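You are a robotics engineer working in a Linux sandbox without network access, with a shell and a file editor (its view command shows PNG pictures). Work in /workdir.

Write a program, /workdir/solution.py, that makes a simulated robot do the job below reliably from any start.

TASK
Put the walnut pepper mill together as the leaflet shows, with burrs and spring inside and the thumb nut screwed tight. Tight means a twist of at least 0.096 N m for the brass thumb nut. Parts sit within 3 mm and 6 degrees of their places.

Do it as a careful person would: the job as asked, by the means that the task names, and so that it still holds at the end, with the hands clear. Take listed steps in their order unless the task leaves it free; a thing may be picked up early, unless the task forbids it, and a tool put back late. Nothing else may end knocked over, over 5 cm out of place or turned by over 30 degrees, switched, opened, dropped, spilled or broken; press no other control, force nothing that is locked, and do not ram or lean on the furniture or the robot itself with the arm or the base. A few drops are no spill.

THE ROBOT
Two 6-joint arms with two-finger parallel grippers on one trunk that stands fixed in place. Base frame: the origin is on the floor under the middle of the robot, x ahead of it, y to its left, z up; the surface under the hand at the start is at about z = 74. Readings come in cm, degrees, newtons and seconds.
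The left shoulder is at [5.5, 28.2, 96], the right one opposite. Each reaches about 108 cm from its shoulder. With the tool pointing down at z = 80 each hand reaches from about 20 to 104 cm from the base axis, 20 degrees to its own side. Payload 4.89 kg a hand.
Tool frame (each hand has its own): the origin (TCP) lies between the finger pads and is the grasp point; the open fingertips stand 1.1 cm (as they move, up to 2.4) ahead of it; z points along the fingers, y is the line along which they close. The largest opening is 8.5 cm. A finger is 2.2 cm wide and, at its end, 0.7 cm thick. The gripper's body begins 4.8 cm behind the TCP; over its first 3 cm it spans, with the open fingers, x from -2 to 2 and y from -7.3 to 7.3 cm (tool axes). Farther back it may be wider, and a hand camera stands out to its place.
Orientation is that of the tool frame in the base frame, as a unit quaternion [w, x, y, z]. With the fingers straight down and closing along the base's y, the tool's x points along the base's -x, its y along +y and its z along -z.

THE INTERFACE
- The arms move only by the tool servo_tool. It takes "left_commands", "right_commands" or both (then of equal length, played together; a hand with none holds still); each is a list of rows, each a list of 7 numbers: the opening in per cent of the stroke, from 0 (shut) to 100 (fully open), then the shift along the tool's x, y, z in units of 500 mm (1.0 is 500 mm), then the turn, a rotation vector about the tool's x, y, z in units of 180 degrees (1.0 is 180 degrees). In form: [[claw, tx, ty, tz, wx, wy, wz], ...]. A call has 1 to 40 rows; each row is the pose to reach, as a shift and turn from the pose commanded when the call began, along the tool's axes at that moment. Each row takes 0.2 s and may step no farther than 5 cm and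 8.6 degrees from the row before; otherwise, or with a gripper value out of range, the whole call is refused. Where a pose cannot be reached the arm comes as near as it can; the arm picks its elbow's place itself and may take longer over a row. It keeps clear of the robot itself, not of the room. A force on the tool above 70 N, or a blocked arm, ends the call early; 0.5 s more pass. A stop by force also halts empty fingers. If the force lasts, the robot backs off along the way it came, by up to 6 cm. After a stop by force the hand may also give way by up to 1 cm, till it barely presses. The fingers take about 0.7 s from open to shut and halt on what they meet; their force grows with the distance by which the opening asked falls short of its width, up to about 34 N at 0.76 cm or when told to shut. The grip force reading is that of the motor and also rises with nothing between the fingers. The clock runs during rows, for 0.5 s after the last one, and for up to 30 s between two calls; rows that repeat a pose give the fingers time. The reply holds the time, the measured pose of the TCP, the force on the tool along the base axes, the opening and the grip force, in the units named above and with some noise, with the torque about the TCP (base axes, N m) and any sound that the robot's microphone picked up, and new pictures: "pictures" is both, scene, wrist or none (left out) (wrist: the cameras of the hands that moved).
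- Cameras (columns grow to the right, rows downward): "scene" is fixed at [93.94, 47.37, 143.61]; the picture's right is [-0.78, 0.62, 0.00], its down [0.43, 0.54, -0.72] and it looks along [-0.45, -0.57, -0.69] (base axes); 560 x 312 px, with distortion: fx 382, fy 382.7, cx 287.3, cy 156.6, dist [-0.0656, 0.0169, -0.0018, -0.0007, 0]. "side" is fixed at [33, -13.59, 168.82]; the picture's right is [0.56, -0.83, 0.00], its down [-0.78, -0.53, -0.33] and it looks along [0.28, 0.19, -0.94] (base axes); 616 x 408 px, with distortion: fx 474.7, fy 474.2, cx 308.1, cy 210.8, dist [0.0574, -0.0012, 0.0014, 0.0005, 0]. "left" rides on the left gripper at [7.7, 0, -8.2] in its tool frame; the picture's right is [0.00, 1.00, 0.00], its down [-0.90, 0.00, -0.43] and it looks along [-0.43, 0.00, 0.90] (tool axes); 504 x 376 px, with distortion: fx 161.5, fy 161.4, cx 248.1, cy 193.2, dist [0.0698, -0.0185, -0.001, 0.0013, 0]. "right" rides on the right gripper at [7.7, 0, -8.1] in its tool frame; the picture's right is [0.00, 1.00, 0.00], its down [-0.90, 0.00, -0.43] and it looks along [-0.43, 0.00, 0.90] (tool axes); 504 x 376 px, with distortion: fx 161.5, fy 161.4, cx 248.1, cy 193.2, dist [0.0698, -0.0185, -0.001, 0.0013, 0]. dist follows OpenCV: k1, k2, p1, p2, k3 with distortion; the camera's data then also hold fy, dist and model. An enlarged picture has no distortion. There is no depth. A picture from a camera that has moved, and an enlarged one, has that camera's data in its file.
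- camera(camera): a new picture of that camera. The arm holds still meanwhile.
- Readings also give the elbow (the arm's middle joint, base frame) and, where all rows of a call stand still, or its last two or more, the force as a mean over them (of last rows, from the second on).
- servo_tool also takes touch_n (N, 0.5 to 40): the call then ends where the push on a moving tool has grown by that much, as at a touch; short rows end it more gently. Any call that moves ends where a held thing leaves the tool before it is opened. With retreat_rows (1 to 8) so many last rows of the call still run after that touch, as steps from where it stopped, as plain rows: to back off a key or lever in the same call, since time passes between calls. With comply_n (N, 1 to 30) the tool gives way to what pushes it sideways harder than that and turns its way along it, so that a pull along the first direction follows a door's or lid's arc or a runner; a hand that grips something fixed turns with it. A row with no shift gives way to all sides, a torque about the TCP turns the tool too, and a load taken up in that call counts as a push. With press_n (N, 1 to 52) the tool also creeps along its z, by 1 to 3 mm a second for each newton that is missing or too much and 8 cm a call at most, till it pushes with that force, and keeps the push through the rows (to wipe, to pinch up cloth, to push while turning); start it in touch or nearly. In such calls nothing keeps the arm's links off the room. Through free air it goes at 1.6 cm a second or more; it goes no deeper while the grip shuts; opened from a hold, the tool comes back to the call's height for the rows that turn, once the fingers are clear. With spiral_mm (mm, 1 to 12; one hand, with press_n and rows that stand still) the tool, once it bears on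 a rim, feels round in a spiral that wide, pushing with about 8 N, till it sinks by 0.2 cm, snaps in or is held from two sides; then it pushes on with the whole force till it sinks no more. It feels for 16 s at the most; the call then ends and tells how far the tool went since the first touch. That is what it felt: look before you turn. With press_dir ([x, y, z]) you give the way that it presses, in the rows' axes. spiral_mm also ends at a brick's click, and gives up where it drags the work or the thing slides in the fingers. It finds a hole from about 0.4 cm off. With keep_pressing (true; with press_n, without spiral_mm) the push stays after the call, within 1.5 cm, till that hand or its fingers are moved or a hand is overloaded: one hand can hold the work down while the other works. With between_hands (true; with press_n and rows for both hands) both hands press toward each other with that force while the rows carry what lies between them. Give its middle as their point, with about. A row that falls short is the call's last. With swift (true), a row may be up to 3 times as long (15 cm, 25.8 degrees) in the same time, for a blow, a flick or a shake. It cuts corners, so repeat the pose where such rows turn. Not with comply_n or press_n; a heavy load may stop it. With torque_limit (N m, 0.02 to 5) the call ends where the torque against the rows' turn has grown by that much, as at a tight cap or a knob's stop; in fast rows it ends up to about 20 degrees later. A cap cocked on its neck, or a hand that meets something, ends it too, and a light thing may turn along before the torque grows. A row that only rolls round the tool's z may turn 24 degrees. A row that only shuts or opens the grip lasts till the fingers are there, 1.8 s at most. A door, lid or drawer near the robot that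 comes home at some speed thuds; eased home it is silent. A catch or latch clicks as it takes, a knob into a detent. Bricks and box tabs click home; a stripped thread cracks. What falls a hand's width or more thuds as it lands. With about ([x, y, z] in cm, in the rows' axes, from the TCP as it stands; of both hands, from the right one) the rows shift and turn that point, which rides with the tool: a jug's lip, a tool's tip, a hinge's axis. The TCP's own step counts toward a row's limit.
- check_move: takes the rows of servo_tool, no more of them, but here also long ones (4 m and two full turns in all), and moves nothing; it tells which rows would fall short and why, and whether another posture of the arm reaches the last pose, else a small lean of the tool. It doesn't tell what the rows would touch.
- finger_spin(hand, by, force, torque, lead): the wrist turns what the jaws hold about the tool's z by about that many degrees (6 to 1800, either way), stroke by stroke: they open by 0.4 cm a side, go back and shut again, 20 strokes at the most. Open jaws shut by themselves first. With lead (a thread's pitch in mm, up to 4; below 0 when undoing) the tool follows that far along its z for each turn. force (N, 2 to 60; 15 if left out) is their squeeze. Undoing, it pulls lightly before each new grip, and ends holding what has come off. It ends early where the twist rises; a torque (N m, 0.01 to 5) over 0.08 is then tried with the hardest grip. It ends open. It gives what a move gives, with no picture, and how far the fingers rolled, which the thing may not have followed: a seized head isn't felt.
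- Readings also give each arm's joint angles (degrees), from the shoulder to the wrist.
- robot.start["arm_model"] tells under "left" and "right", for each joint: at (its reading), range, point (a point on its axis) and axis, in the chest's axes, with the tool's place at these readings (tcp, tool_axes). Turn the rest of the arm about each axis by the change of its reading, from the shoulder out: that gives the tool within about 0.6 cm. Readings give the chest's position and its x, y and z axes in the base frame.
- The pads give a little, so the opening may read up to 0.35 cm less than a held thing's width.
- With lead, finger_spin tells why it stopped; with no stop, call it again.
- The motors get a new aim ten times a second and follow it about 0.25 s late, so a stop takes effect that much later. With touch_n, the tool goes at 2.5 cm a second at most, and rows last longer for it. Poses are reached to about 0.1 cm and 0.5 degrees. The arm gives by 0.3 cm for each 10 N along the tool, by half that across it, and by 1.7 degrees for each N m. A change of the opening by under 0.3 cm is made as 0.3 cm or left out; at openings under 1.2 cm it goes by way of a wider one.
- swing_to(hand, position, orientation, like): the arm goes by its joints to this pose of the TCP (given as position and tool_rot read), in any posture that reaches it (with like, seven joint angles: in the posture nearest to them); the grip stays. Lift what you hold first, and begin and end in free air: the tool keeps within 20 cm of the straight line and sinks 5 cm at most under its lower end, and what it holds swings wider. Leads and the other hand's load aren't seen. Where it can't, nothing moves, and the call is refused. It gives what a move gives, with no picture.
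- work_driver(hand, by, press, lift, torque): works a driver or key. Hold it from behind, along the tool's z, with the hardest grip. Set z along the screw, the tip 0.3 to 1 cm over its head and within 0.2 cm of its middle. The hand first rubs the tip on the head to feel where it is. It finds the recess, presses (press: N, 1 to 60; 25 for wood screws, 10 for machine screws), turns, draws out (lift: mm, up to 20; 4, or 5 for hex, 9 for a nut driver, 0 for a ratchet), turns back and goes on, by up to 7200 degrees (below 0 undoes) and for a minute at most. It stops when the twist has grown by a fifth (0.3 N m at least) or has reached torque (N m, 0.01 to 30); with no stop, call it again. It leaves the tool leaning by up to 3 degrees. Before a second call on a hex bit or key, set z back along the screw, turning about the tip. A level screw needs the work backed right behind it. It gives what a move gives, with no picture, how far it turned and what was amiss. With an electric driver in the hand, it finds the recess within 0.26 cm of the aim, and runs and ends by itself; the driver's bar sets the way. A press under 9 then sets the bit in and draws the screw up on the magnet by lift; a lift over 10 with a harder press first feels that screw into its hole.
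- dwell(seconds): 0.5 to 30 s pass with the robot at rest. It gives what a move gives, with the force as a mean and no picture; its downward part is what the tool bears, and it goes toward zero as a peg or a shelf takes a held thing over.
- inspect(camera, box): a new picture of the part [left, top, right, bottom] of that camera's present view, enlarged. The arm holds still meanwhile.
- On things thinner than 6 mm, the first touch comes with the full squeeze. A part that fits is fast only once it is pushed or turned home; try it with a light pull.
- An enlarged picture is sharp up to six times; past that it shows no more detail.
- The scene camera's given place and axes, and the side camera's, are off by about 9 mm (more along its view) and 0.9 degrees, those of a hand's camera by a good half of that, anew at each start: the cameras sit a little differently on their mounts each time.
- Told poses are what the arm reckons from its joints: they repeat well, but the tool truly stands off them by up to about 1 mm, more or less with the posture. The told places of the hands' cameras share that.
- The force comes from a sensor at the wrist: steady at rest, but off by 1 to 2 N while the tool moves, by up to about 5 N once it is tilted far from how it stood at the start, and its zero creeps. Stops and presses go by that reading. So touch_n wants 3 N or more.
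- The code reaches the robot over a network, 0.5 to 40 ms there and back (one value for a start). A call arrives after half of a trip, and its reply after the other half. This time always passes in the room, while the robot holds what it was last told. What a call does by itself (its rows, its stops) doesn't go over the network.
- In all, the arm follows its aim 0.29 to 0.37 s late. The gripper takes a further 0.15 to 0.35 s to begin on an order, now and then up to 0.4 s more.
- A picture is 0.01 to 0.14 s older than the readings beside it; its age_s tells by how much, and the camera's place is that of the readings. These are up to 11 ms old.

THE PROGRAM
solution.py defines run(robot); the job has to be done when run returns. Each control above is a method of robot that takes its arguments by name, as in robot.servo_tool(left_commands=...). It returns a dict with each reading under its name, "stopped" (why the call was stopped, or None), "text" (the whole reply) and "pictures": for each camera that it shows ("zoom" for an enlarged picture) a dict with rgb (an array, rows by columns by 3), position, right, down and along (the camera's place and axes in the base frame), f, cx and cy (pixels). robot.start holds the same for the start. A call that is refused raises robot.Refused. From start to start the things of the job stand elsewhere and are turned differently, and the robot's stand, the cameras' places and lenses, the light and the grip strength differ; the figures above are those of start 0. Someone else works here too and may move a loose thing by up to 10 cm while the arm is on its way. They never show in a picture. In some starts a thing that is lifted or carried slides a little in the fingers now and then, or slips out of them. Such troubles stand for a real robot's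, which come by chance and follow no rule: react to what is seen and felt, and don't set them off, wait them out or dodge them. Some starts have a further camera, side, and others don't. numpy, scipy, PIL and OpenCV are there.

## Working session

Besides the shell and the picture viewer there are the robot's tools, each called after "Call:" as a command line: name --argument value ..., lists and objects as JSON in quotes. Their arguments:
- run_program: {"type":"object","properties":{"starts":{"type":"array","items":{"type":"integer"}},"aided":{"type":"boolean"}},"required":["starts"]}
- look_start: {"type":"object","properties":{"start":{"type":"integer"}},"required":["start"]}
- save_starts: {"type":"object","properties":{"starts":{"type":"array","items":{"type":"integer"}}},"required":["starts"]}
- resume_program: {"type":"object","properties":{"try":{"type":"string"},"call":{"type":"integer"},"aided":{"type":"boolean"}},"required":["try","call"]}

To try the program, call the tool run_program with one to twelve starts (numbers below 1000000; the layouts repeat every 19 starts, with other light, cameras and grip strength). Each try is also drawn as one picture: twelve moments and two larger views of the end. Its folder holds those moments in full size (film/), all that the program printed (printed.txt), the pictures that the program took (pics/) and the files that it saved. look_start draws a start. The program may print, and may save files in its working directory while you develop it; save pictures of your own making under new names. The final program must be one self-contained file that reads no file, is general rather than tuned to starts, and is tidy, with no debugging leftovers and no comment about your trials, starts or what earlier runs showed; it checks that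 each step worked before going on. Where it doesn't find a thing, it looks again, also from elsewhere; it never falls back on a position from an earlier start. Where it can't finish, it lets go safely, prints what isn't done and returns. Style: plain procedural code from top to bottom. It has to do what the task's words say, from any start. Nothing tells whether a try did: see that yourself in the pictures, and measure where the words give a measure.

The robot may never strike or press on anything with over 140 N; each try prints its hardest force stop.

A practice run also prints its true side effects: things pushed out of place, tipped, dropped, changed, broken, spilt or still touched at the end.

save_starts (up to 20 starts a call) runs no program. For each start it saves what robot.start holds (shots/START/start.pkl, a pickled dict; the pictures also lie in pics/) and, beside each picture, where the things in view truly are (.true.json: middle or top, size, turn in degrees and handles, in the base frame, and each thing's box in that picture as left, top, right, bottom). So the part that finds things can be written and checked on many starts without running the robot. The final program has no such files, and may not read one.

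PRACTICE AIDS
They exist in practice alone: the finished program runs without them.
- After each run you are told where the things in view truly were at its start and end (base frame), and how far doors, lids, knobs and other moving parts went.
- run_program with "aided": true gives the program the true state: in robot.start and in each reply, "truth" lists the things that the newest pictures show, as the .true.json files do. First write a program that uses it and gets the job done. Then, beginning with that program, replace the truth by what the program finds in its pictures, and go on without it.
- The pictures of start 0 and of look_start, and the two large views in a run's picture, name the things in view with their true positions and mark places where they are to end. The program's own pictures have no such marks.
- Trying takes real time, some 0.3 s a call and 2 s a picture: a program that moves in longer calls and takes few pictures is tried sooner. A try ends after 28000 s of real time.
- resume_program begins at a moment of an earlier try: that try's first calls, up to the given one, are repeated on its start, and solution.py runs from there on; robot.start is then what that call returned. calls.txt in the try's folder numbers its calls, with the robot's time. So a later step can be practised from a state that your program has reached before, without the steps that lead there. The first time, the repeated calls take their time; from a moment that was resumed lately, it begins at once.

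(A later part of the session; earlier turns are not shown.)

```bash
cd /workdir/dev; wc -l p[0-9]_*.py dbg.py r6.py; cat p0_head.py p1_models.py
```

```text
   94 p0_head.py
  153 p1_models.py
  170 p2_fit.py
  284 p3_arm.py
  161 p4_look.py
  248 p5_survey.py
  195 p6_handle.py
  313 p7_work.py
  106 p8_main.py
   46 dbg.py
   33 r6.py
 1803 total
"""Put the walnut pepper mill together.

Lengths are in cm, angles in degrees, poses are 4 x 4 matrices.  A part's own
frame has its origin in the middle of its underside and z along its bore.
"""
import itertools

import cv2
import numpy as np
from scipy.spatial.distance import cdist
from scipy.spatial.transform import Rotation

UP = np.array([0.0, 0.0, 1.0])
FINGERS_DOWN = np.diag([1.0, -1.0, -1.0])
HANDS = ("left", "right")
OTHER = dict(left="right", right="left")


class Trouble(Exception):
    """A step that could not be done."""


# ---------------------------------------------------------------- poses

def turn(vector):
    return cv2.Rodrigues(np.radians(np.asarray(vector, float)))[0]


def turn_vector(rot):
    return np.degrees(Rotation.from_matrix(rot).as_rotvec())


def frame(position=(0, 0, 0), rot=np.eye(3)):
    pose = np.eye(4)
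    pose[:3, :3] = rot
    pose[:3, 3] = position
    return pose


def inverse(pose):
    return frame(-pose[:3, :3].T @ pose[:3, 3], pose[:3, :3].T)


def place(pose, points):
    return np.asarray(points, float) @ pose[:3, :3].T + pose[:3, 3]


def shifted(pose, by):
    return frame(by) @ pose


def turned(pose, vector, pivot):
    return frame(pivot, turn(vector)) @ frame(-np.asarray(pivot, float)) @ pose


def unit(v):
    v = np.asarray(v, float)
    return v / np.maximum(np.linalg.norm(v, axis=-1, keepdims=True), 1e-9)


def angle(a, b):
    return np.degrees(np.arccos(np.clip(unit(a) @ unit(b), -1, 1)))


def wrap(value, period=360.0):
    return (value + period / 2) % period - period / 2


def level(heading):
    return np.array([np.cos(np.radians(heading)), np.sin(np.radians(heading)), 0.0])


def heading_of(v):
    return np.degrees(np.arctan2(v[1], v[0]))


def lattice(reach, step):
    axes = [np.arange(-int(r / step), int(r / step) + 1) * step for r in reach]
    return np.stack(np.meshgrid(*axes, indexing="ij"), -1).reshape(-1, 3)


def swing(a, b):
    """The shortest rotation that takes direction a to direction b."""
    axis = np.cross(unit(a), unit(b))
    if np.linalg.norm(axis) < 1e-6:
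        axis = np.cross(a, [0.6, 0.8, 0.01])
    return turn(unit(axis) * angle(a, b))


def tool_rot(heading, lean=0.0):
    """Fingers down, the camera's side toward heading, leaning so that the camera rises."""
    return turn([0, 0, heading]) @ turn([0, -lean, 0]) @ FINGERS_DOWN


# ---------------------------------------------------------------- shapes

def oblong(x, y, corners=(0.0, 0.0)):
    """A rectangle with these half sides as (angles, radii); corners rounds its two ends in y."""
    points = []
    for k, (sx, sy) in enumerate(((1, 1), (-1, 1), (-1, -1), (1, -1))):
        r = corners[k // 2]
        arc = (k + np.linspace(0, 1, 6 if r else 1)) * np.pi / 2
        points += list(np.c_[sx * (x - r) + r * np.cos(arc), sy * (y - r) + r * np.sin(arc)])
    x, y = np.transpose(points)
    return np.arctan2(y, x) % (2 * np.pi), np.hypot(x, y)


CIRCLE = np.arange(48) * np.pi / 24, np.ones(48)
SQUARE = oblong(1, 1)


def body(profile, section=CIRCLE, at=(0, 0, 0), twist=0.0):
    """A section scaled along z by a profile of (radius, height) pairs."""
    angles, radii = section
    corners = np.c_[radii * np.cos(angles), radii * np.sin(angles)]
    sides = np.roll(corners, -1, 0) - corners
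    outward = unit(sides[:, ::-1] * [1, -1])
    fine = np.radians(np.arange(720) / 2)
    k = (np.searchsorted(angles, fine, "right") - 1) % len(angles)
    reach = (corners[k] * outward[k]).sum(1) / (outward[k] * np.c_[np.cos(fine), np.sin(fine)]).sum(1)
    return dict(profile=np.array(profile, float), section=section, reach=reach, at=np.array(at, float), twist=twist)


def within(shape, points, margin):
    p = points - shape["at"]
    radius, height = shape["profile"].T
    limit = np.interp(p[..., 2], height, radius)
    if shape["section"] is not CIRCLE:
        bearing = np.degrees(np.arctan2(p[..., 1], p[..., 0])) - shape["twist"] * p[..., 2]
        limit = limit * shape["reach"][np.int32(bearing * 2 + 1440.5) % 720]
    return (np.hypot(p[..., 0], p[..., 1]) < limit + margin) & \
        (p[..., 2] > height[0] - margin) & (p[..., 2] < height[-1] + margin)


def solid_at(model, points, margin=0.025):
    inside = np.zeros(points.shape[:-1], bool)
    for outer, bore in model["solids"]:
        here = within(outer, points, -margin)
        inside |= here if bore is None else here & ~within(bore, points, margin)
    return inside


def body_edges(shape, hollow, spacing):
    """Rows of (point, tangent, the two faces' normals, length, sharp) along a body's mesh edges."""
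    angles, radii = shape["section"]
    rings = np.array([np.c_[r * radii * np.cos(angles + np.radians(shape["twist"] * z)),
                            r * radii * np.sin(angles + np.radians(shape["twist"] * z)), np.full(len(radii), z)]
                      for r, z in shape["profile"]]) + shape["at"]
    ahead = np.roll(rings, -1, 1)
    faces = unit(np.cross(ahead[1:] - rings[:-1], rings[1:] - ahead[:-1])) * (-1 if hollow else 1)
    cap = np.tile(UP, (1, len(radii), 1))
    capped = np.concatenate([-cap, faces, cap])
    rows = []
    for a, b, n1, n2, limit in ((rings, ahead, capped[:-1], capped[1:], 0.85),
                                (rings[:-1], rings[1:], faces, np.roll(faces, 1, 1), 0.3)):
        for p, q, u, v in zip(*(x.reshape(-1, 3) for x in (a, b, n1, n2))):
            length = np.linalg.norm(q - p)
            count = int(length / spacing) + 1
            rows += [np.r_[p + (q - p) * (k + 0.5) / count, unit(q - p), u, v, length / count, u @ v < limit]
                     for k in range(count)]
    return np.array(rows)


def make_model(solids, spacing=0.2, around=()):
    """Solids are (outer, bore) pairs of bodies; those around them hide edges but show none."""
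    edges = np.concatenate([body_edges(shape, k == 1, spacing)
                            for pair in solids for k, shape in enumerate(pair) if shape is not None])
    points = edges[:, :3]
    low, high = points.min(0), points.max(0)
    model = dict(solids=[*solids, *around], edges=edges, middle=(low + high) / 2, half=(high - low) / 2,
                 size=np.linalg.norm(high - low),
                 skin=points[np.unique(np.round(points / 0.5), axis=0, return_index=True)[1]])
    filling = model["middle"] + lattice(model["half"], max(0.15, model["size"] / 40))
    return dict(model, core=filling[solid_at(model, filling, 0)])


def raised(solids, height):
    return [tuple(shape and dict(shape, at=shape["at"] + height * UP) for shape in pair) for pair in solids]


SHOULDER, SHAFT_TOP, KNOB = 13.82, 14.8, (4.9, 0, 0)
FLUTES = np.arange(60) * np.pi / 30, 1 + 0.075 * np.cos(np.arange(60) * np.pi / 3)
SOLIDS = {
    "foot": [(body([(2.72, 0), (2.8, 0.08), (2.8, 1.32), (2.72, 1.4)]), None),
             (body([(2.1, 1.4), (2.1, 2.4)]), body([(1.67, 1.4), (1.67, 2.3), (1.76, 2.4)])),
             (body([(0.242, 1.4), (0.242, SHOULDER)], SQUARE), None),
             (body([(0.246, SHOULDER), (0.246, 14.64), (0.158, SHAFT_TOP)]), None)],
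    "cone": [(body([(0.94, 0), (0.93, 0.3), (0.92, 0.6), (0.9, 0.85), (0.82, 1.1), (0.74, 1.35), (0.658, 1.6)],
                   FLUTES, twist=-14.3), body([(0.295, 0), (0.295, 1.6)], SQUARE))],
    "ring": [(body([(1.52, 0), (1.6, 0.08), (1.6, 1.73), (1.54, 1.8)]),
              body([(1.2, 0), (1.09, 0.12), (1.09, 1.62), (1.28, 1.8)]))],
    "spring": [(body([(0.625, 0.05), (0.625, 2.35)]), body([(0.525, 0.05), (0.525, 2.35)]))],
    "barrel": [(body([(2.79, 0), (2.8, 1.12), (2.63, 1.53), (2.68, 2.1), (2.18, 5.17), (2.43, 7.38), (2.59, 8.0),
                      (2.59, 8.8)]),
                body([(2.26, 0), (2.2, 0.1), (2.2, 1.05), (1.7, 1.06), (1.7, 8.7), (1.79, 8.8)]))],
    "disc": [(body([(1.55, 0), (1.64, 0.08), (1.64, 0.6)]), body([(0.57, 0), (0.425, 0.15), (0.425, 0.6)])),
             (body([(2.44, 0.6), (2.5, 0.66), (2.5, 0.89), (2.45, 0.95)]), body([(0.425, 0.6), (0.425, 0.95)]))],
    "head": [(body([(2.4, 0), (2.64, 0.5), (2.61, 1.66), (2.17, 2.34), (2.03, 2.5)]),
              body([(0.58, 0), (0.41, 0.15), (0.41, 2.5)]))],
    "crank": [(body([(0.89, 0), (0.89, 0.75), (0.85, 0.79)]), body([(0.295, 0), (0.295, 0.79)], SQUARE)),
              (body([(1, 0), (1, 0.33)], oblong(2.37, 0.42), at=(3.07, 0, 0)), None),
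              (body([(0.47, 0.33), (0.66, 0.85), (0.73, 1.3), (0.69, 1.65), (0.4, 2.2)], at=KNOB), None)],
    "nut": [(body([(0.91, 0), (1.0, 0.08), (1.0, 1.1), (0.975, 1.13), (0.96, 1.3), (0.89, 1.48), (0.72, 1.66),
                   (0.52, 1.79), (0.25, 1.88), (0.01, 1.92)]), body([(0.42, 0), (0.285, 0.14), (0.285, 1.2)]))],
}
MODELS = {name: make_model(solids) for name, solids in SOLIDS.items()}
PAD = oblong(1.095, 1.875, (0.49, 0))
PADS = make_model([(body([(1, a), (1, b)], PAD, at=(0, -0.72, 0)), None)
                   for a, b in ((4.27, 4.43), (4.43, 4.935), (-4.43, -4.27), (-4.935, -4.43))], 0.1)
PADS_IN_TOOL = frame(rot=turn([90, 0, 0]))

# The parts in the leaflet's order; "mill" is the foot with all that is on it so far.  For each: the height of its
# seat over the foot's underside, its width where it is gripped, how far down the fingertips come on it, where it
# is gripped when it doesn't stand, the leans of the hand that let the shaft pass, and its tilts when toppled.
ORDER = ("cone", "ring", "spring", "barrel", "disc", "head", "crank", "nut")
SEAT = dict(cone=1.4, ring=1.4, spring=3.0, barrel=1.4, disc=9.6, head=10.55, crank=13.05, nut=13.85)
WIDTH = dict(mill=5.6, cone=2.0, ring=3.2, spring=1.3, barrel=5.2, disc=5.0, head=5.25, crank=1.78, nut=2.0)
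LOWEST = dict(mill=0.3, cone=0.25, ring=0.3, spring=0.9, barrel=7.4, disc=0.3, head=0.5, crank=0.15, nut=0.3)
WAIST = dict(mill=0.9, cone=0.6, ring=0.9, spring=1.2, barrel=4.6, disc=0.75, head=1.15, crank=0.4, nut=0.7)
LEANS = dict(cone=(27.5, 50), ring=(27.5, 50), spring=(27.5, 50), barrel=(0,), disc=(0, 27.5), head=(0, 27.5),
             crank=(27.5, 0), nut=(0,))
TOPPLED = dict(mill=(100,), cone=(92, 109), ring=(90,), spring=(90,), barrel=(91,), head=(90,), nut=(90,))
KEYED, KEY_PLAY = ("cone", "crank"), 14.5
PITCH_MM, TIGHT = 0.8, 0.096


def mill_model(done):
    return make_model(SOLIDS["foot"] + [pair for name in done for pair in raised(SOLIDS[name], SEAT[name])])


def askew(held):
    """Whether the fingers close on a part otherwise than across its bore."""
    return abs(held[1, 2]) > 0.3


def grip_width(name, held):
    """How wide a part is where the pads meet it."""
    x, y, z = place(held, MODELS[name]["edges"][:, :3]).T
    return np.ptp(np.r_[0, y[(np.abs(x) < 1.0) & (z > -1.4) & (z < 2.2)]])


def width_fits(name, held, width):
    """Whether the fingers' opening is that of a part; one that is taken askew may turn between them."""
    expected = grip_width(name, held)
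    return (0.6 if askew(held) else expected - 0.45) < width < expected + 0.45
```

```bash
cd /workdir/dev; cat p2_fit.py p3_arm.py
```

```text
# ---------------------------------------------------------------- matching shapes to pictures

def make_view(rgb, pose, f, cx, cy, blocks=()):
    """A pinhole picture with its colour gradients; blocks are boxes that hide what is behind them."""
    image = cv2.GaussianBlur(np.float32(rgb), (0, 0), 1.1)
    gx, gy = (cv2.Sobel(image, cv2.CV_32F, *d, scale=0.125) for d in ((1, 0), (0, 1)))
    xx, xy, yy = (gx * gx).sum(2), (gx * gy).sum(2), (gy * gy).sum(2)
    floor = max(2.5 * np.sqrt(np.percentile(xx + yy, 40)), 2.0)
    return dict(rgb=rgb, image=image, tensor=np.dstack([xx, xy, yy]), floor=floor, pose=pose, f=f,
                centre=np.array([cx, cy]), blocks=blocks, maps={})


def project(view, points):
    p = (np.asarray(points, float) - view["pose"][:3, 3]) @ view["pose"][:3, :3]
    depth = np.maximum(p[..., 2:], 0.5)
    return view["centre"] + view["f"] * p[..., :2] / depth, depth[..., 0]


def ray(view, pixels):
    flat = (np.asarray(pixels, float) - view["centre"]) / view["f"]
    return np.concatenate([flat, np.ones_like(flat[..., :1])], -1) @ view["pose"][:3, :3].T


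def sample(image, pixels):
    return cv2.remap(image, np.float32(pixels), None, cv2.INTER_LINEAR)


def blocked(view, points):
    hidden = np.zeros(len(points), bool)
    for to_box, half in view["blocks"]:
        start = place(to_box, view["pose"][:3, 3])
        step = place(to_box, points) - start + 1e-9
        a, b = (-half - start) / step, (half - start) / step
        enter, leave = np.minimum(a, b).max(1), np.maximum(a, b).min(1)
        hidden |= (enter < leave) & (enter < 0.995) & (leave > 0)
    return hidden


def outline(model, pose, view):
    """The edges that a model shows in a view: points, pixels, pixel normals and lengths in cm."""
    eye = place(inverse(pose), view["pose"][:3, 3])
    edges = model["edges"]
    look = eye - edges[:, :3]
    a, b = (look * edges[:, 6:9]).sum(1), (look * edges[:, 9:12]).sum(1)
    edges = edges[(a * b < 0) | ((edges[:, 13] > 0) & (a > 0))]
    look = unit(eye - edges[:, :3])
    steps = 0.05 + model["size"] * np.linspace(0, 1, 22) ** 2
    edges = edges[~solid_at(model, edges[:, None, :3] + look[:, None] * steps[:, None]).any(1)]
    points = place(pose, edges[:, :3])
    pixels, depth = project(view, points)
    along = (project(view, points + 0.01 * edges[:, 3:6] @ pose[:3, :3].T)[0] - pixels) * 100
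    length = edges[:, 12] * np.linalg.norm(along, axis=1) * depth / view["f"]
    keep = (pixels > 3).all(1) & (pixels < np.array(view["image"].shape[1::-1]) - 4).all(1) & ~blocked(view, points)
    return points[keep], pixels[keep], unit(along[keep])[:, ::-1] * [1, -1], length[keep]


def nearest_edges(view, pixels, normals, spread):
    """For each outline point: how far along its normal the picture has an edge, and how sure that is."""
    reach = int(2.5 * spread) + 2
    offsets = np.arange(-reach, reach + 1.0)
    tensor = sample(view["tensor"], pixels[:, None] + normals[:, None] * offsets[:, None])
    nx, ny = normals[:, :1], normals[:, 1:]
    across = np.maximum(tensor[..., 0] * nx * nx + 2 * tensor[..., 1] * nx * ny + tensor[..., 2] * ny * ny, 0)
    total = tensor[..., 0] + tensor[..., 2] + 1e-6
    strength = np.sqrt(across)
    sure = (across / total) ** 4 * across / (across + view["floor"] ** 2)
    left, middle, right = strength[:, :-2], strength[:, 1:-1], strength[:, 2:]
    peak = (middle > left) & (middle >= right)
    where = offsets[1:-1] + 0.5 * (left - right) / np.minimum(left + right - 2 * middle, -1e-6) * peak
    worth = peak * sure[:, 1:-1] * np.exp(-0.5 * (where / spread) ** 2)
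    best = np.argmax(worth * middle ** 0.3, 1)
    rows = np.arange(len(best))
    return where[rows, best], worth[rows, best]


def refine(pairs, pose, loose, spreads=(6, 4, 3, 2, 2, 1.5, 1.5)):
    """Move a pose till the model's edges lie on those of the pictures.

    pairs are (model, view); loose gives how far the pose may be off along and about x, y and z.
    """
    pivot = pairs[0][0]["middle"]
    moved = np.zeros(6)
    stiffness = np.diag(1 / np.r_[loose[:3], np.radians(loose[3:])] ** 2)
    for spread in spreads:
        centre = place(pose, pivot)
        normal, right = stiffness.copy(), -stiffness @ moved
        for model, view in pairs:
            points, pixels, normals, length = outline(model, pose, view)
            if len(points) < 3:
                continue
            gap, worth = nearest_edges(view, pixels, normals, spread)
            depth = project(view, points)[1][:, None]
            slope = (normals * (pixels - view["centre"])).sum(1, keepdims=True)
            push = np.c_[view["f"] * normals, -slope] / depth @ view["pose"][:3, :3].T
            rows = np.c_[push, np.cross(points - centre, push)]
            weight = worth * length * view["f"] / depth[:, 0] / 12 / spread ** 2
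            normal += rows.T @ (rows * weight[:, None])
            right += rows.T @ (gap * weight)
        step = np.linalg.solve(normal, right)
        moved += step
        pose = shifted(turned(pose, np.degrees(step[3:]), centre), step[:3])
    return pose


def support(pairs, pose, spread=1.5):
    """How much of the outline the pictures bear out: (cm borne out, cm in all)."""
    found = total = 0.0
    for model, view in pairs:
        _, pixels, normals, length = outline(model, pose, view)
        if len(pixels) >= 3:
            found += nearest_edges(view, pixels, normals, spread)[1] @ length
            total += length.sum()
    return found, max(total, 1e-6)


def edge_field(view, blur):
    """The picture's thinned edges as doubled directions, smeared over blur pixels."""
    blur = round(1.3 ** round(np.log(max(blur, 0.9)) / np.log(1.3)), 2)
    maps = view["maps"]
    if 0 not in maps:
        xx, xy, yy = np.moveaxis(view["tensor"], 2, 0)
        total = xx + yy
        across = 0.5 * np.arctan2(2 * xy, xx - yy)
        step = np.dstack([np.cos(across), np.sin(across)])
        here = np.dstack(np.meshgrid(np.arange(xx.shape[1]), np.arange(xx.shape[0])))
        thin = (total >= sample(total, here + step)) & (total > sample(total, here - step))
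        strong = thin * total / (total + view["floor"] ** 2) ** 2
        maps[0] = np.float32(np.dstack([(xx - yy) * strong, 2 * xy * strong]))
    if blur not in maps:
        field = cv2.GaussianBlur(maps[0], (0, 0), blur) * np.float32(2.5 * blur)
        maps[blur] = field / np.maximum(np.linalg.norm(field, axis=2, keepdims=True), 1)
    return maps[blur]


def scan(pairs, pose, shifts, step, count=120):
    """The outline's match at each of many shifts of a pose: (cm borne out for each, cm in all)."""
    found, total = np.zeros(len(shifts)), 1e-6
    for model, view in pairs:
        points, _, normals, length = outline(model, pose, view)
        if len(points) < 3:
            continue
        pick = np.searchsorted(np.cumsum(length), (np.arange(count) + 0.5) / count * length.sum())
        nx, ny = np.float32(normals[pick].T)
        rot, eye = view["pose"][:3, :3], view["pose"][:3, 3]
        local, moves = np.float32((points[pick] - eye) @ rot), np.float32(shifts @ rot)
        field = edge_field(view, 0.55 * step * view["f"] / local[:, 2].mean())
        for first in range(0, len(shifts), 8000):
            x, y, z = (moves[first:first + 8000, k, None] + local[:, k] for k in range(3))
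            seen = cv2.remap(field, x / z * np.float32(view["f"]) + np.float32(view["centre"][0]),
                             y / z * np.float32(view["f"]) + np.float32(view["centre"][1]), cv2.INTER_LINEAR)
            found[first:first + 8000] += (seen[..., 0] @ (nx * nx - ny * ny) + seen[..., 1] @ (2 * nx * ny)) \
                * length.sum() / count
        total += length.sum()
    return found, total


def settle(pairs, poses, shifts, step, loose, keep=4):
    """The best fit from several starting poses, each tried at all shifts: (pose, share borne out)."""
    starts = []
    for pose in poses:
        found, total = scan(pairs, pose, shifts, step)
        starts.append((found.max() - 0.2 * total, shifted(pose, shifts[found.argmax()])))
    fits = []
    for _, pose in sorted(starts, key=lambda s: -s[0])[:keep]:
        pose = refine(pairs, pose, loose)
        found, total = support(pairs, pose)
        fits.append((found - 0.3 * total, pose, found / total))
    return max(fits, key=lambda s: s[0])[1:]


# ---------------------------------------------------------------- the arms and the room they need

STROKE = 8.5
PAD_CORNER = 0.49
BOARD, BOARD_CORNER = np.array([14.0, 28.0, 1.2]), 2.0
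LEAFLET_GAP, LEAFLET_SLOPE, LEAFLET_DEPTH = 1.4, 0.48, 13.0
CORNERS = lattice([1, 1, 1], 1)


def camera_of(picture):
    u, _, v = np.linalg.svd(np.transpose([picture["right"], picture["down"], picture["along"]]))
    return frame(picture["position"], u @ v)


def tool_of(reply, hand):
    w, x, y, z = reply[hand + "_tool_rot"]
    return frame(reply[hand + "_position"], Rotation.from_quat([x, y, z, w]).as_matrix())


def make_arm(start, hand):
    model = start["arm_model"][hand]
    chest = frame(start["chest position"], np.transpose(start["chest axes"]))
    base, _, _, elbow, forearm, knuckle, _ = place(chest, model["point"])
    across = chest[:3, :3] @ model["axis"][1]
    tool, picture = tool_of(start, hand), start["pictures"][hand]
    wrist = place(tool, place(inverse(tool), knuckle) * UP)
    return dict(pose=tool, aim=tool, width=start[hand + "_grip_width"], opening=STROKE, load=None,
                steadies=False, screwing=False, base=base, offset=(wrist - base) @ across, side=1 if hand == "left" else -1,
                bones=np.linalg.norm([elbow - base, forearm - elbow, wrist - knuckle, wrist - tool[:3, 3]], axis=1),
                size=np.array(picture["rgb"].shape[1::-1]), f=picture["f"], dist=picture["dist"],
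                centre=np.array([picture["cx"], picture["cy"]]))


def posture(arm, tool, leeway=0):
    """Where the joints lie for a tool pose, and the wrist's roll; None where it is out of reach."""
    upper, lower, link, hand = arm["bones"]
    wrist = tool[:3, 3] - hand * tool[:3, 2]
    out = wrist - arm["base"]
    if np.hypot(*out[:2]) < 30 or wrist[0] < 26 - leeway / 4:
        return None
    across = level(heading_of(out) - np.degrees(np.arcsin(arm["offset"] / np.hypot(*out[:2]))) + 90)
    back = unit(np.cross(across, tool[:3, 2]))
    knuckle = wrist + link * back
    span = knuckle - arm["offset"] * across - arm["base"]
    length = np.linalg.norm(span)
    roll = np.degrees(np.arctan2(back @ tool[:3, 1], back @ tool[:3, 0]))
    to_forearm = -np.sign(arm["offset"]) * across @ tool[:3, 2]
    if not 22 < length < upper + lower - 2 + leeway / 4 or abs(roll) > 166 + leeway or \
            not -0.92 - leeway / 400 < to_forearm < 0.72 + leeway / 400:
        return None
    bend = np.degrees(np.arccos((upper ** 2 + length ** 2 - lower ** 2) / (2 * upper * length)))
    elbow = arm["base"] + turn(-bend * across) @ span * upper / length
    return dict(joints=[wrist, knuckle, arm["base"] + span, elbow], roll=roll, stretch=length / (upper + lower))


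def fingertip(width):
    return 1.12 + 1.28 * np.sqrt(max(0.0, 1 - (width / STROKE) ** 2))


def gripper_boxes(tool, width):
    """The gripper as boxes: (pose, half sides, what a cm of room beside it is worth)."""
    tip, inner = fingertip(width), width / 2
    finger = [(0.75, 0, 0.67, -3.75, 0), (1.1, 0, 0.67, -3.75, -0.3), (1.1, 0.67, 1.3, -4.5, -0.7),
              (1.1, 1.3, 2.6, -5, -3.2), (1.9, 0.2, 7.3 - inner, -4.8 - tip, -4.3)]
    spans = [((-x, side * (inner + y0), tip + z0), (x, side * (inner + y1), tip + z1), 1.0)
             for side in (-1, 1) for x, y0, y1, z0, z1 in finger]
    spans += [((-2, -7.3, -9), (2, 7.3, -4.8), 1.0), ((-3.75, -3.75, -31), (3.75, 3.75, -8.5), 0.7),
              ((-5.4, -1.7, -11.8), (-3, 1.7, -8), 0.7), ((3.7, -2, -12), (7.2, 2, -10.3), 0.7)]
    boxes = [(tool @ frame(np.add(a, b) / 2), np.abs(np.subtract(a, b)) / 2, worth) for a, b, worth in spans]
    return boxes + [(tool @ frame([8.03, 0, -9.68], turn([0, -25.5, 0])), np.array([1.15, 2.3, 1.4]), 0.8)]


def link_boxes(joints):
    boxes = []
    for a, b, radius in zip(joints, joints[1:], (4.6, 5.5, 6.0)):
        half = np.array([radius, radius, np.linalg.norm(b - a) / 2 + radius])
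        boxes.append((frame((a + b) / 2, swing(UP, b - a)), half, 0.4))
    return boxes


def points_on(boxes):
    grids = [np.meshgrid(*(np.linspace(-h, h, 2 + int(h / 2)) for h in half)) for _, half, _ in boxes]
    return np.concatenate([place(box[0], np.reshape(grid, (3, -1)).T) for box, grid in zip(boxes, grids)])


def load_box(arm, tool):
    if arm["load"] is None:
        return []
    name, held = arm["load"]
    return [(tool @ held @ frame(MODELS[name]["middle"]), MODELS[name]["half"], 1.0)]


def on_board(cell, points, margin=0.0):
    over = np.abs(place(inverse(cell["board"]), points)[..., :2]) - BOARD[:2] + BOARD_CORNER
    return np.linalg.norm(np.maximum(over, 0), axis=-1) + np.minimum(over.max(-1), 0) < BOARD_CORNER + margin


def ground(cell, points, margin=0.0):
    return cell["board"][2, 3] - BOARD[2] * ~on_board(cell, points, margin)


def at_rest(cell, name, pose):
    """A part's pose, raised or lowered till it touches the board or the table."""
    points = place(pose, MODELS[name]["edges"][:, :3])
    return shifted(pose, (ground(cell, points, -0.3) - points[:, 2]).max() * UP)


def board_rim(cell, depth):
    x, y = np.linspace(-1, 1, 70), np.linspace(-1, 1, 140)
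    rim = np.concatenate([np.c_[x, 0 * x + s] for s in (-1, 1)] + [np.c_[0 * y + s, y] for s in (-1, 1)])
    return place(cell["board"], np.c_[rim * BOARD[:2], np.full(len(rim), -depth)])


def obstacles(cell, hand, without=(), other_arm=True):
    """Points on all that a hand has to keep clear of, with a weight for each."""
    groups = [(board_rim(cell, 0.7), 1.0), (board_rim(cell, 0), 8.0)]
    groups += [(place(pose, MODELS[name]["skin"]), 1.0) for name, pose in cell["parts"].items() if name not in without]
    if other_arm:
        arm = cell["arms"][OTHER[hand]]
        stance = posture(arm, arm["pose"], 8)
        boxes = gripper_boxes(arm["pose"], arm["width"]) + (link_boxes(stance["joints"]) if stance else [])
        groups.append((points_on(boxes), 0.6))
    return np.concatenate([g[0] for g in groups]), np.concatenate([np.full(len(g[0]), g[1]) for g in groups])


def clearance(cell, boxes, things):
    """The least room between boxes and the things, the table and the leaflet behind the board."""
    points, weights = things
    least = 3.0
    for (pose, half, worth), distances in zip(boxes, cdist([box[0][:3, 3] for box in boxes], points)):
        near = distances < np.sqrt(half @ half) + 3
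        if near.any():
            over = np.abs(pose[:3, :3].T @ (points[near] - pose[:3, 3]).T) - half[:, None]
            gaps = np.linalg.norm(np.maximum(over, 0), axis=0) + np.minimum(over.max(0), 0)
            least = min(least, worth * (gaps * weights[near]).min())
    corners = np.array([place(pose, CORNERS * half) for pose, half, _ in boxes])
    worth = np.array([[box[2]] for box in boxes])
    x, _, z = np.moveaxis(place(inverse(cell["board"]), corners), -1, 0)
    leaflet = BOARD[0] + LEAFLET_GAP + np.minimum(LEAFLET_SLOPE * (z + BOARD[2]), LEAFLET_DEPTH) - x
    floor = (corners[..., 2] - ground(cell, corners, 0.15)) * np.where(worth == 1, 8, 1)
    return min(least, (worth * np.minimum(leaflet, floor)).min())


def room_at(cell, hand, tool, width, things, loaded=False, leeway=0):
    """The room that a whole arm has at a tool pose; far below zero where it can't get there."""
    arm = cell["arms"][hand]
    stance = posture(arm, tool, leeway)
    if stance is None:
        return -9.0
    boxes = gripper_boxes(tool, width) + link_boxes(stance["joints"])
    return clearance(cell, boxes + (load_box(arm, tool) if loaded else []), things)


# ---------------------------------------------------------------- moving

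def control(cell, name, **arguments):
    try:
        reply = getattr(cell["robot"], name)(**arguments)
    except cell["robot"].Refused as refusal:
        raise Trouble("%s was refused: %s" % (name, refusal))
    for hand, arm in cell["arms"].items():
        if hand + "_position" in reply:
            arm["pose"], arm["width"] = tool_of(reply, hand), reply[hand + "_grip_width"]
    return reply


def lose(cell, name, last_seen, why="is not where it should be"):
    """Note that a part has to be looked for again."""
    cell["missing"][name] = np.array(last_seen)
    return Trouble("the %s %s" % (name, why))


def notice_slips(cell):
    for arm in cell["arms"].values():
        if arm["load"] and arm["width"] < 0.6:
            (name, held), arm["load"], arm["screwing"] = arm["load"], None, False
            raise lose(cell, name, (arm["pose"] @ held)[:3, 3], "has slipped out of the fingers")


def servo(cell, hand, poses, opening=None, **options):
    """Take the tool through these poses; tells whether it was stopped or fell short."""
    arm = cell["arms"][hand]
    if opening is not None:
        arm["opening"] = float(np.clip(opening, 0, STROKE))
    while True:
        steps = [inverse(arm["aim"]) @ pose for pose in poses[:40]]
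        wide = [k for k, step in enumerate(steps) if np.linalg.norm(turn_vector(step[:3, :3])) > 140]
        steps = steps[:wide[0]] if wide else steps
        rows = [[100 * arm["opening"] / STROKE, *map(float, np.r_[step[:3, 3] / 50, turn_vector(step[:3, :3]) / 180])]
                for step in steps]
        reply = control(cell, "servo_tool", **{hand + "_commands": rows}, **options)
        arm["aim"], poses = poses[len(rows) - 1], poses[len(rows):]
        stopped = bool(reply["stopped"]) or "out of reach" in reply["text"]
        if stopped:
            arm["aim"] = arm["pose"]
        notice_slips(cell)
        if stopped or not poses:
            return stopped


def glide(start, goal, step=3.5, detour=0.0):
    """Evenly spaced poses from start to goal; the hand turns about the vertical and leans as it goes."""
    ends = []
    for pose in (start, goal):
        lean = swing(-UP, pose[:3, 2])
        heading = heading_of(lean.T @ pose[:3, 0])
        ends.append(np.r_[pose[:3, 3], heading, turn([0, 0, -heading]) @ turn_vector(lean)])
    change = ends[1] - ends[0]
    change[3] = wrap(change[3])
    change[3] -= detour * np.sign(change[3])
    count = int(max(np.linalg.norm(change[:3]) / step, np.hypot(change[3], 1.3 * np.linalg.norm(change[4:])) / 6.5)) + 1
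    return [frame(s[:3], turn([0, 0, s[3]]) @ turn(s[4:]) @ FINGERS_DOWN)
            for s in ends[0] + np.arange(1, count + 1)[:, None] / count * change]


def move(cell, hand, goal, step=3.5, opening=None, **options):
    """Go straight to a pose and settle there; tells whether something stopped the move."""
    poses = glide(cell["arms"][hand]["aim"], goal, step)
    return servo(cell, hand, poses + [goal], opening, **options)


def set_jaws(cell, hand, opening):
    servo(cell, hand, [cell["arms"][hand]["aim"]] * 3, opening)


def lifted(pose, height):
    return shifted(pose, max(0.0, height - pose[2, 3]) * UP)


def safe_height(cell, hand, tool):
    """The tool height at which gripper and load pass over the shaft."""
    arm = cell["arms"][hand]
    boxes = gripper_boxes(tool, 0) + load_box(arm, tool)
    hangs = tool[2, 3] - min(place(pose, CORNERS * half)[:, 2].min() for pose, half, _ in boxes)
    return cell["board"][2, 3] + SHAFT_TOP + 2 + hangs


def rise(cell, hand):
    arm = cell["arms"][hand]
    height = safe_height(cell, hand, arm["aim"])
    if arm["aim"][2, 3] < height - 0.1 and move(cell, hand, lifted(arm["aim"], height), 1.5):
        raise Trouble("the %s hand was stopped on its way up" % hand)


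def eased(arm, tool, share):
    """A tool pose that is, by a share, stood up and drawn toward the middle of the arm's reach."""
    to_middle = ([58, 18 * arm["side"], 0] - tool[:3, 3]) * [1, 1, 0]
    stood_up = turned(tool, share * turn_vector(swing(tool[:3, 2], -UP)), tool[:3, 3])
    return shifted(stood_up, share * min(np.linalg.norm(to_middle), 12) * unit(to_middle))


def travel(cell, hand, goal, opening=None):
    """Go up, across and, feeling the way, down to a pose in free air, on a way that is checked first."""
    arm = cell["arms"][hand]
    start, things = arm["aim"], obstacles(cell, hand)
    width = max(arm["width"], opening or 0)
    lowest = max(safe_height(cell, hand, start), safe_height(cell, hand, goal))
    for share, extra, detour in itertools.product((0, 0.5, 1), (0, 7), (0, 360)):
        up, over = lifted(start, lowest + extra), lifted(goal, lowest + extra)
        first, second = eased(arm, up, share), eased(arm, over, share)
        across = glide(first, second, detour=detour)
        if share:
            across = glide(up, first) + across + glide(second, over)
        down = glide(over, goal, 1.0)
        stances = [posture(arm, pose, 4) for pose in across + down]
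        if None in stances or np.abs(np.diff([stance["roll"] for stance in stances])).max() > 90:
            continue
        needed = min(0.1, room_at(cell, hand, up, width, things, True, 4) - 0.05)
        if all(room_at(cell, hand, pose, width, things, True, 4) > needed for pose in across + down):
            if up[2, 3] > start[2, 3] + 0.1 and servo(cell, hand, glide(start, up, 1.5)) or \
                    servo(cell, hand, across, opening) or \
                    over[2, 3] > goal[2, 3] + 0.05 and servo(cell, hand, down + [goal], touch_n=10):
                raise Trouble("the %s hand was stopped on its way" % hand)
            return
    raise Trouble("the %s hand has no free way" % hand)


def park(cell, hand):
    arm = cell["arms"][hand]
    rest = frame([46, 46 * arm["side"], cell["board"][2, 3] + 30], tool_rot(180))
    if np.linalg.norm(arm["pose"][:3, 3] - rest[:3, 3]) > 2 and not arm["steadies"]:
        travel(cell, hand, rest)
```

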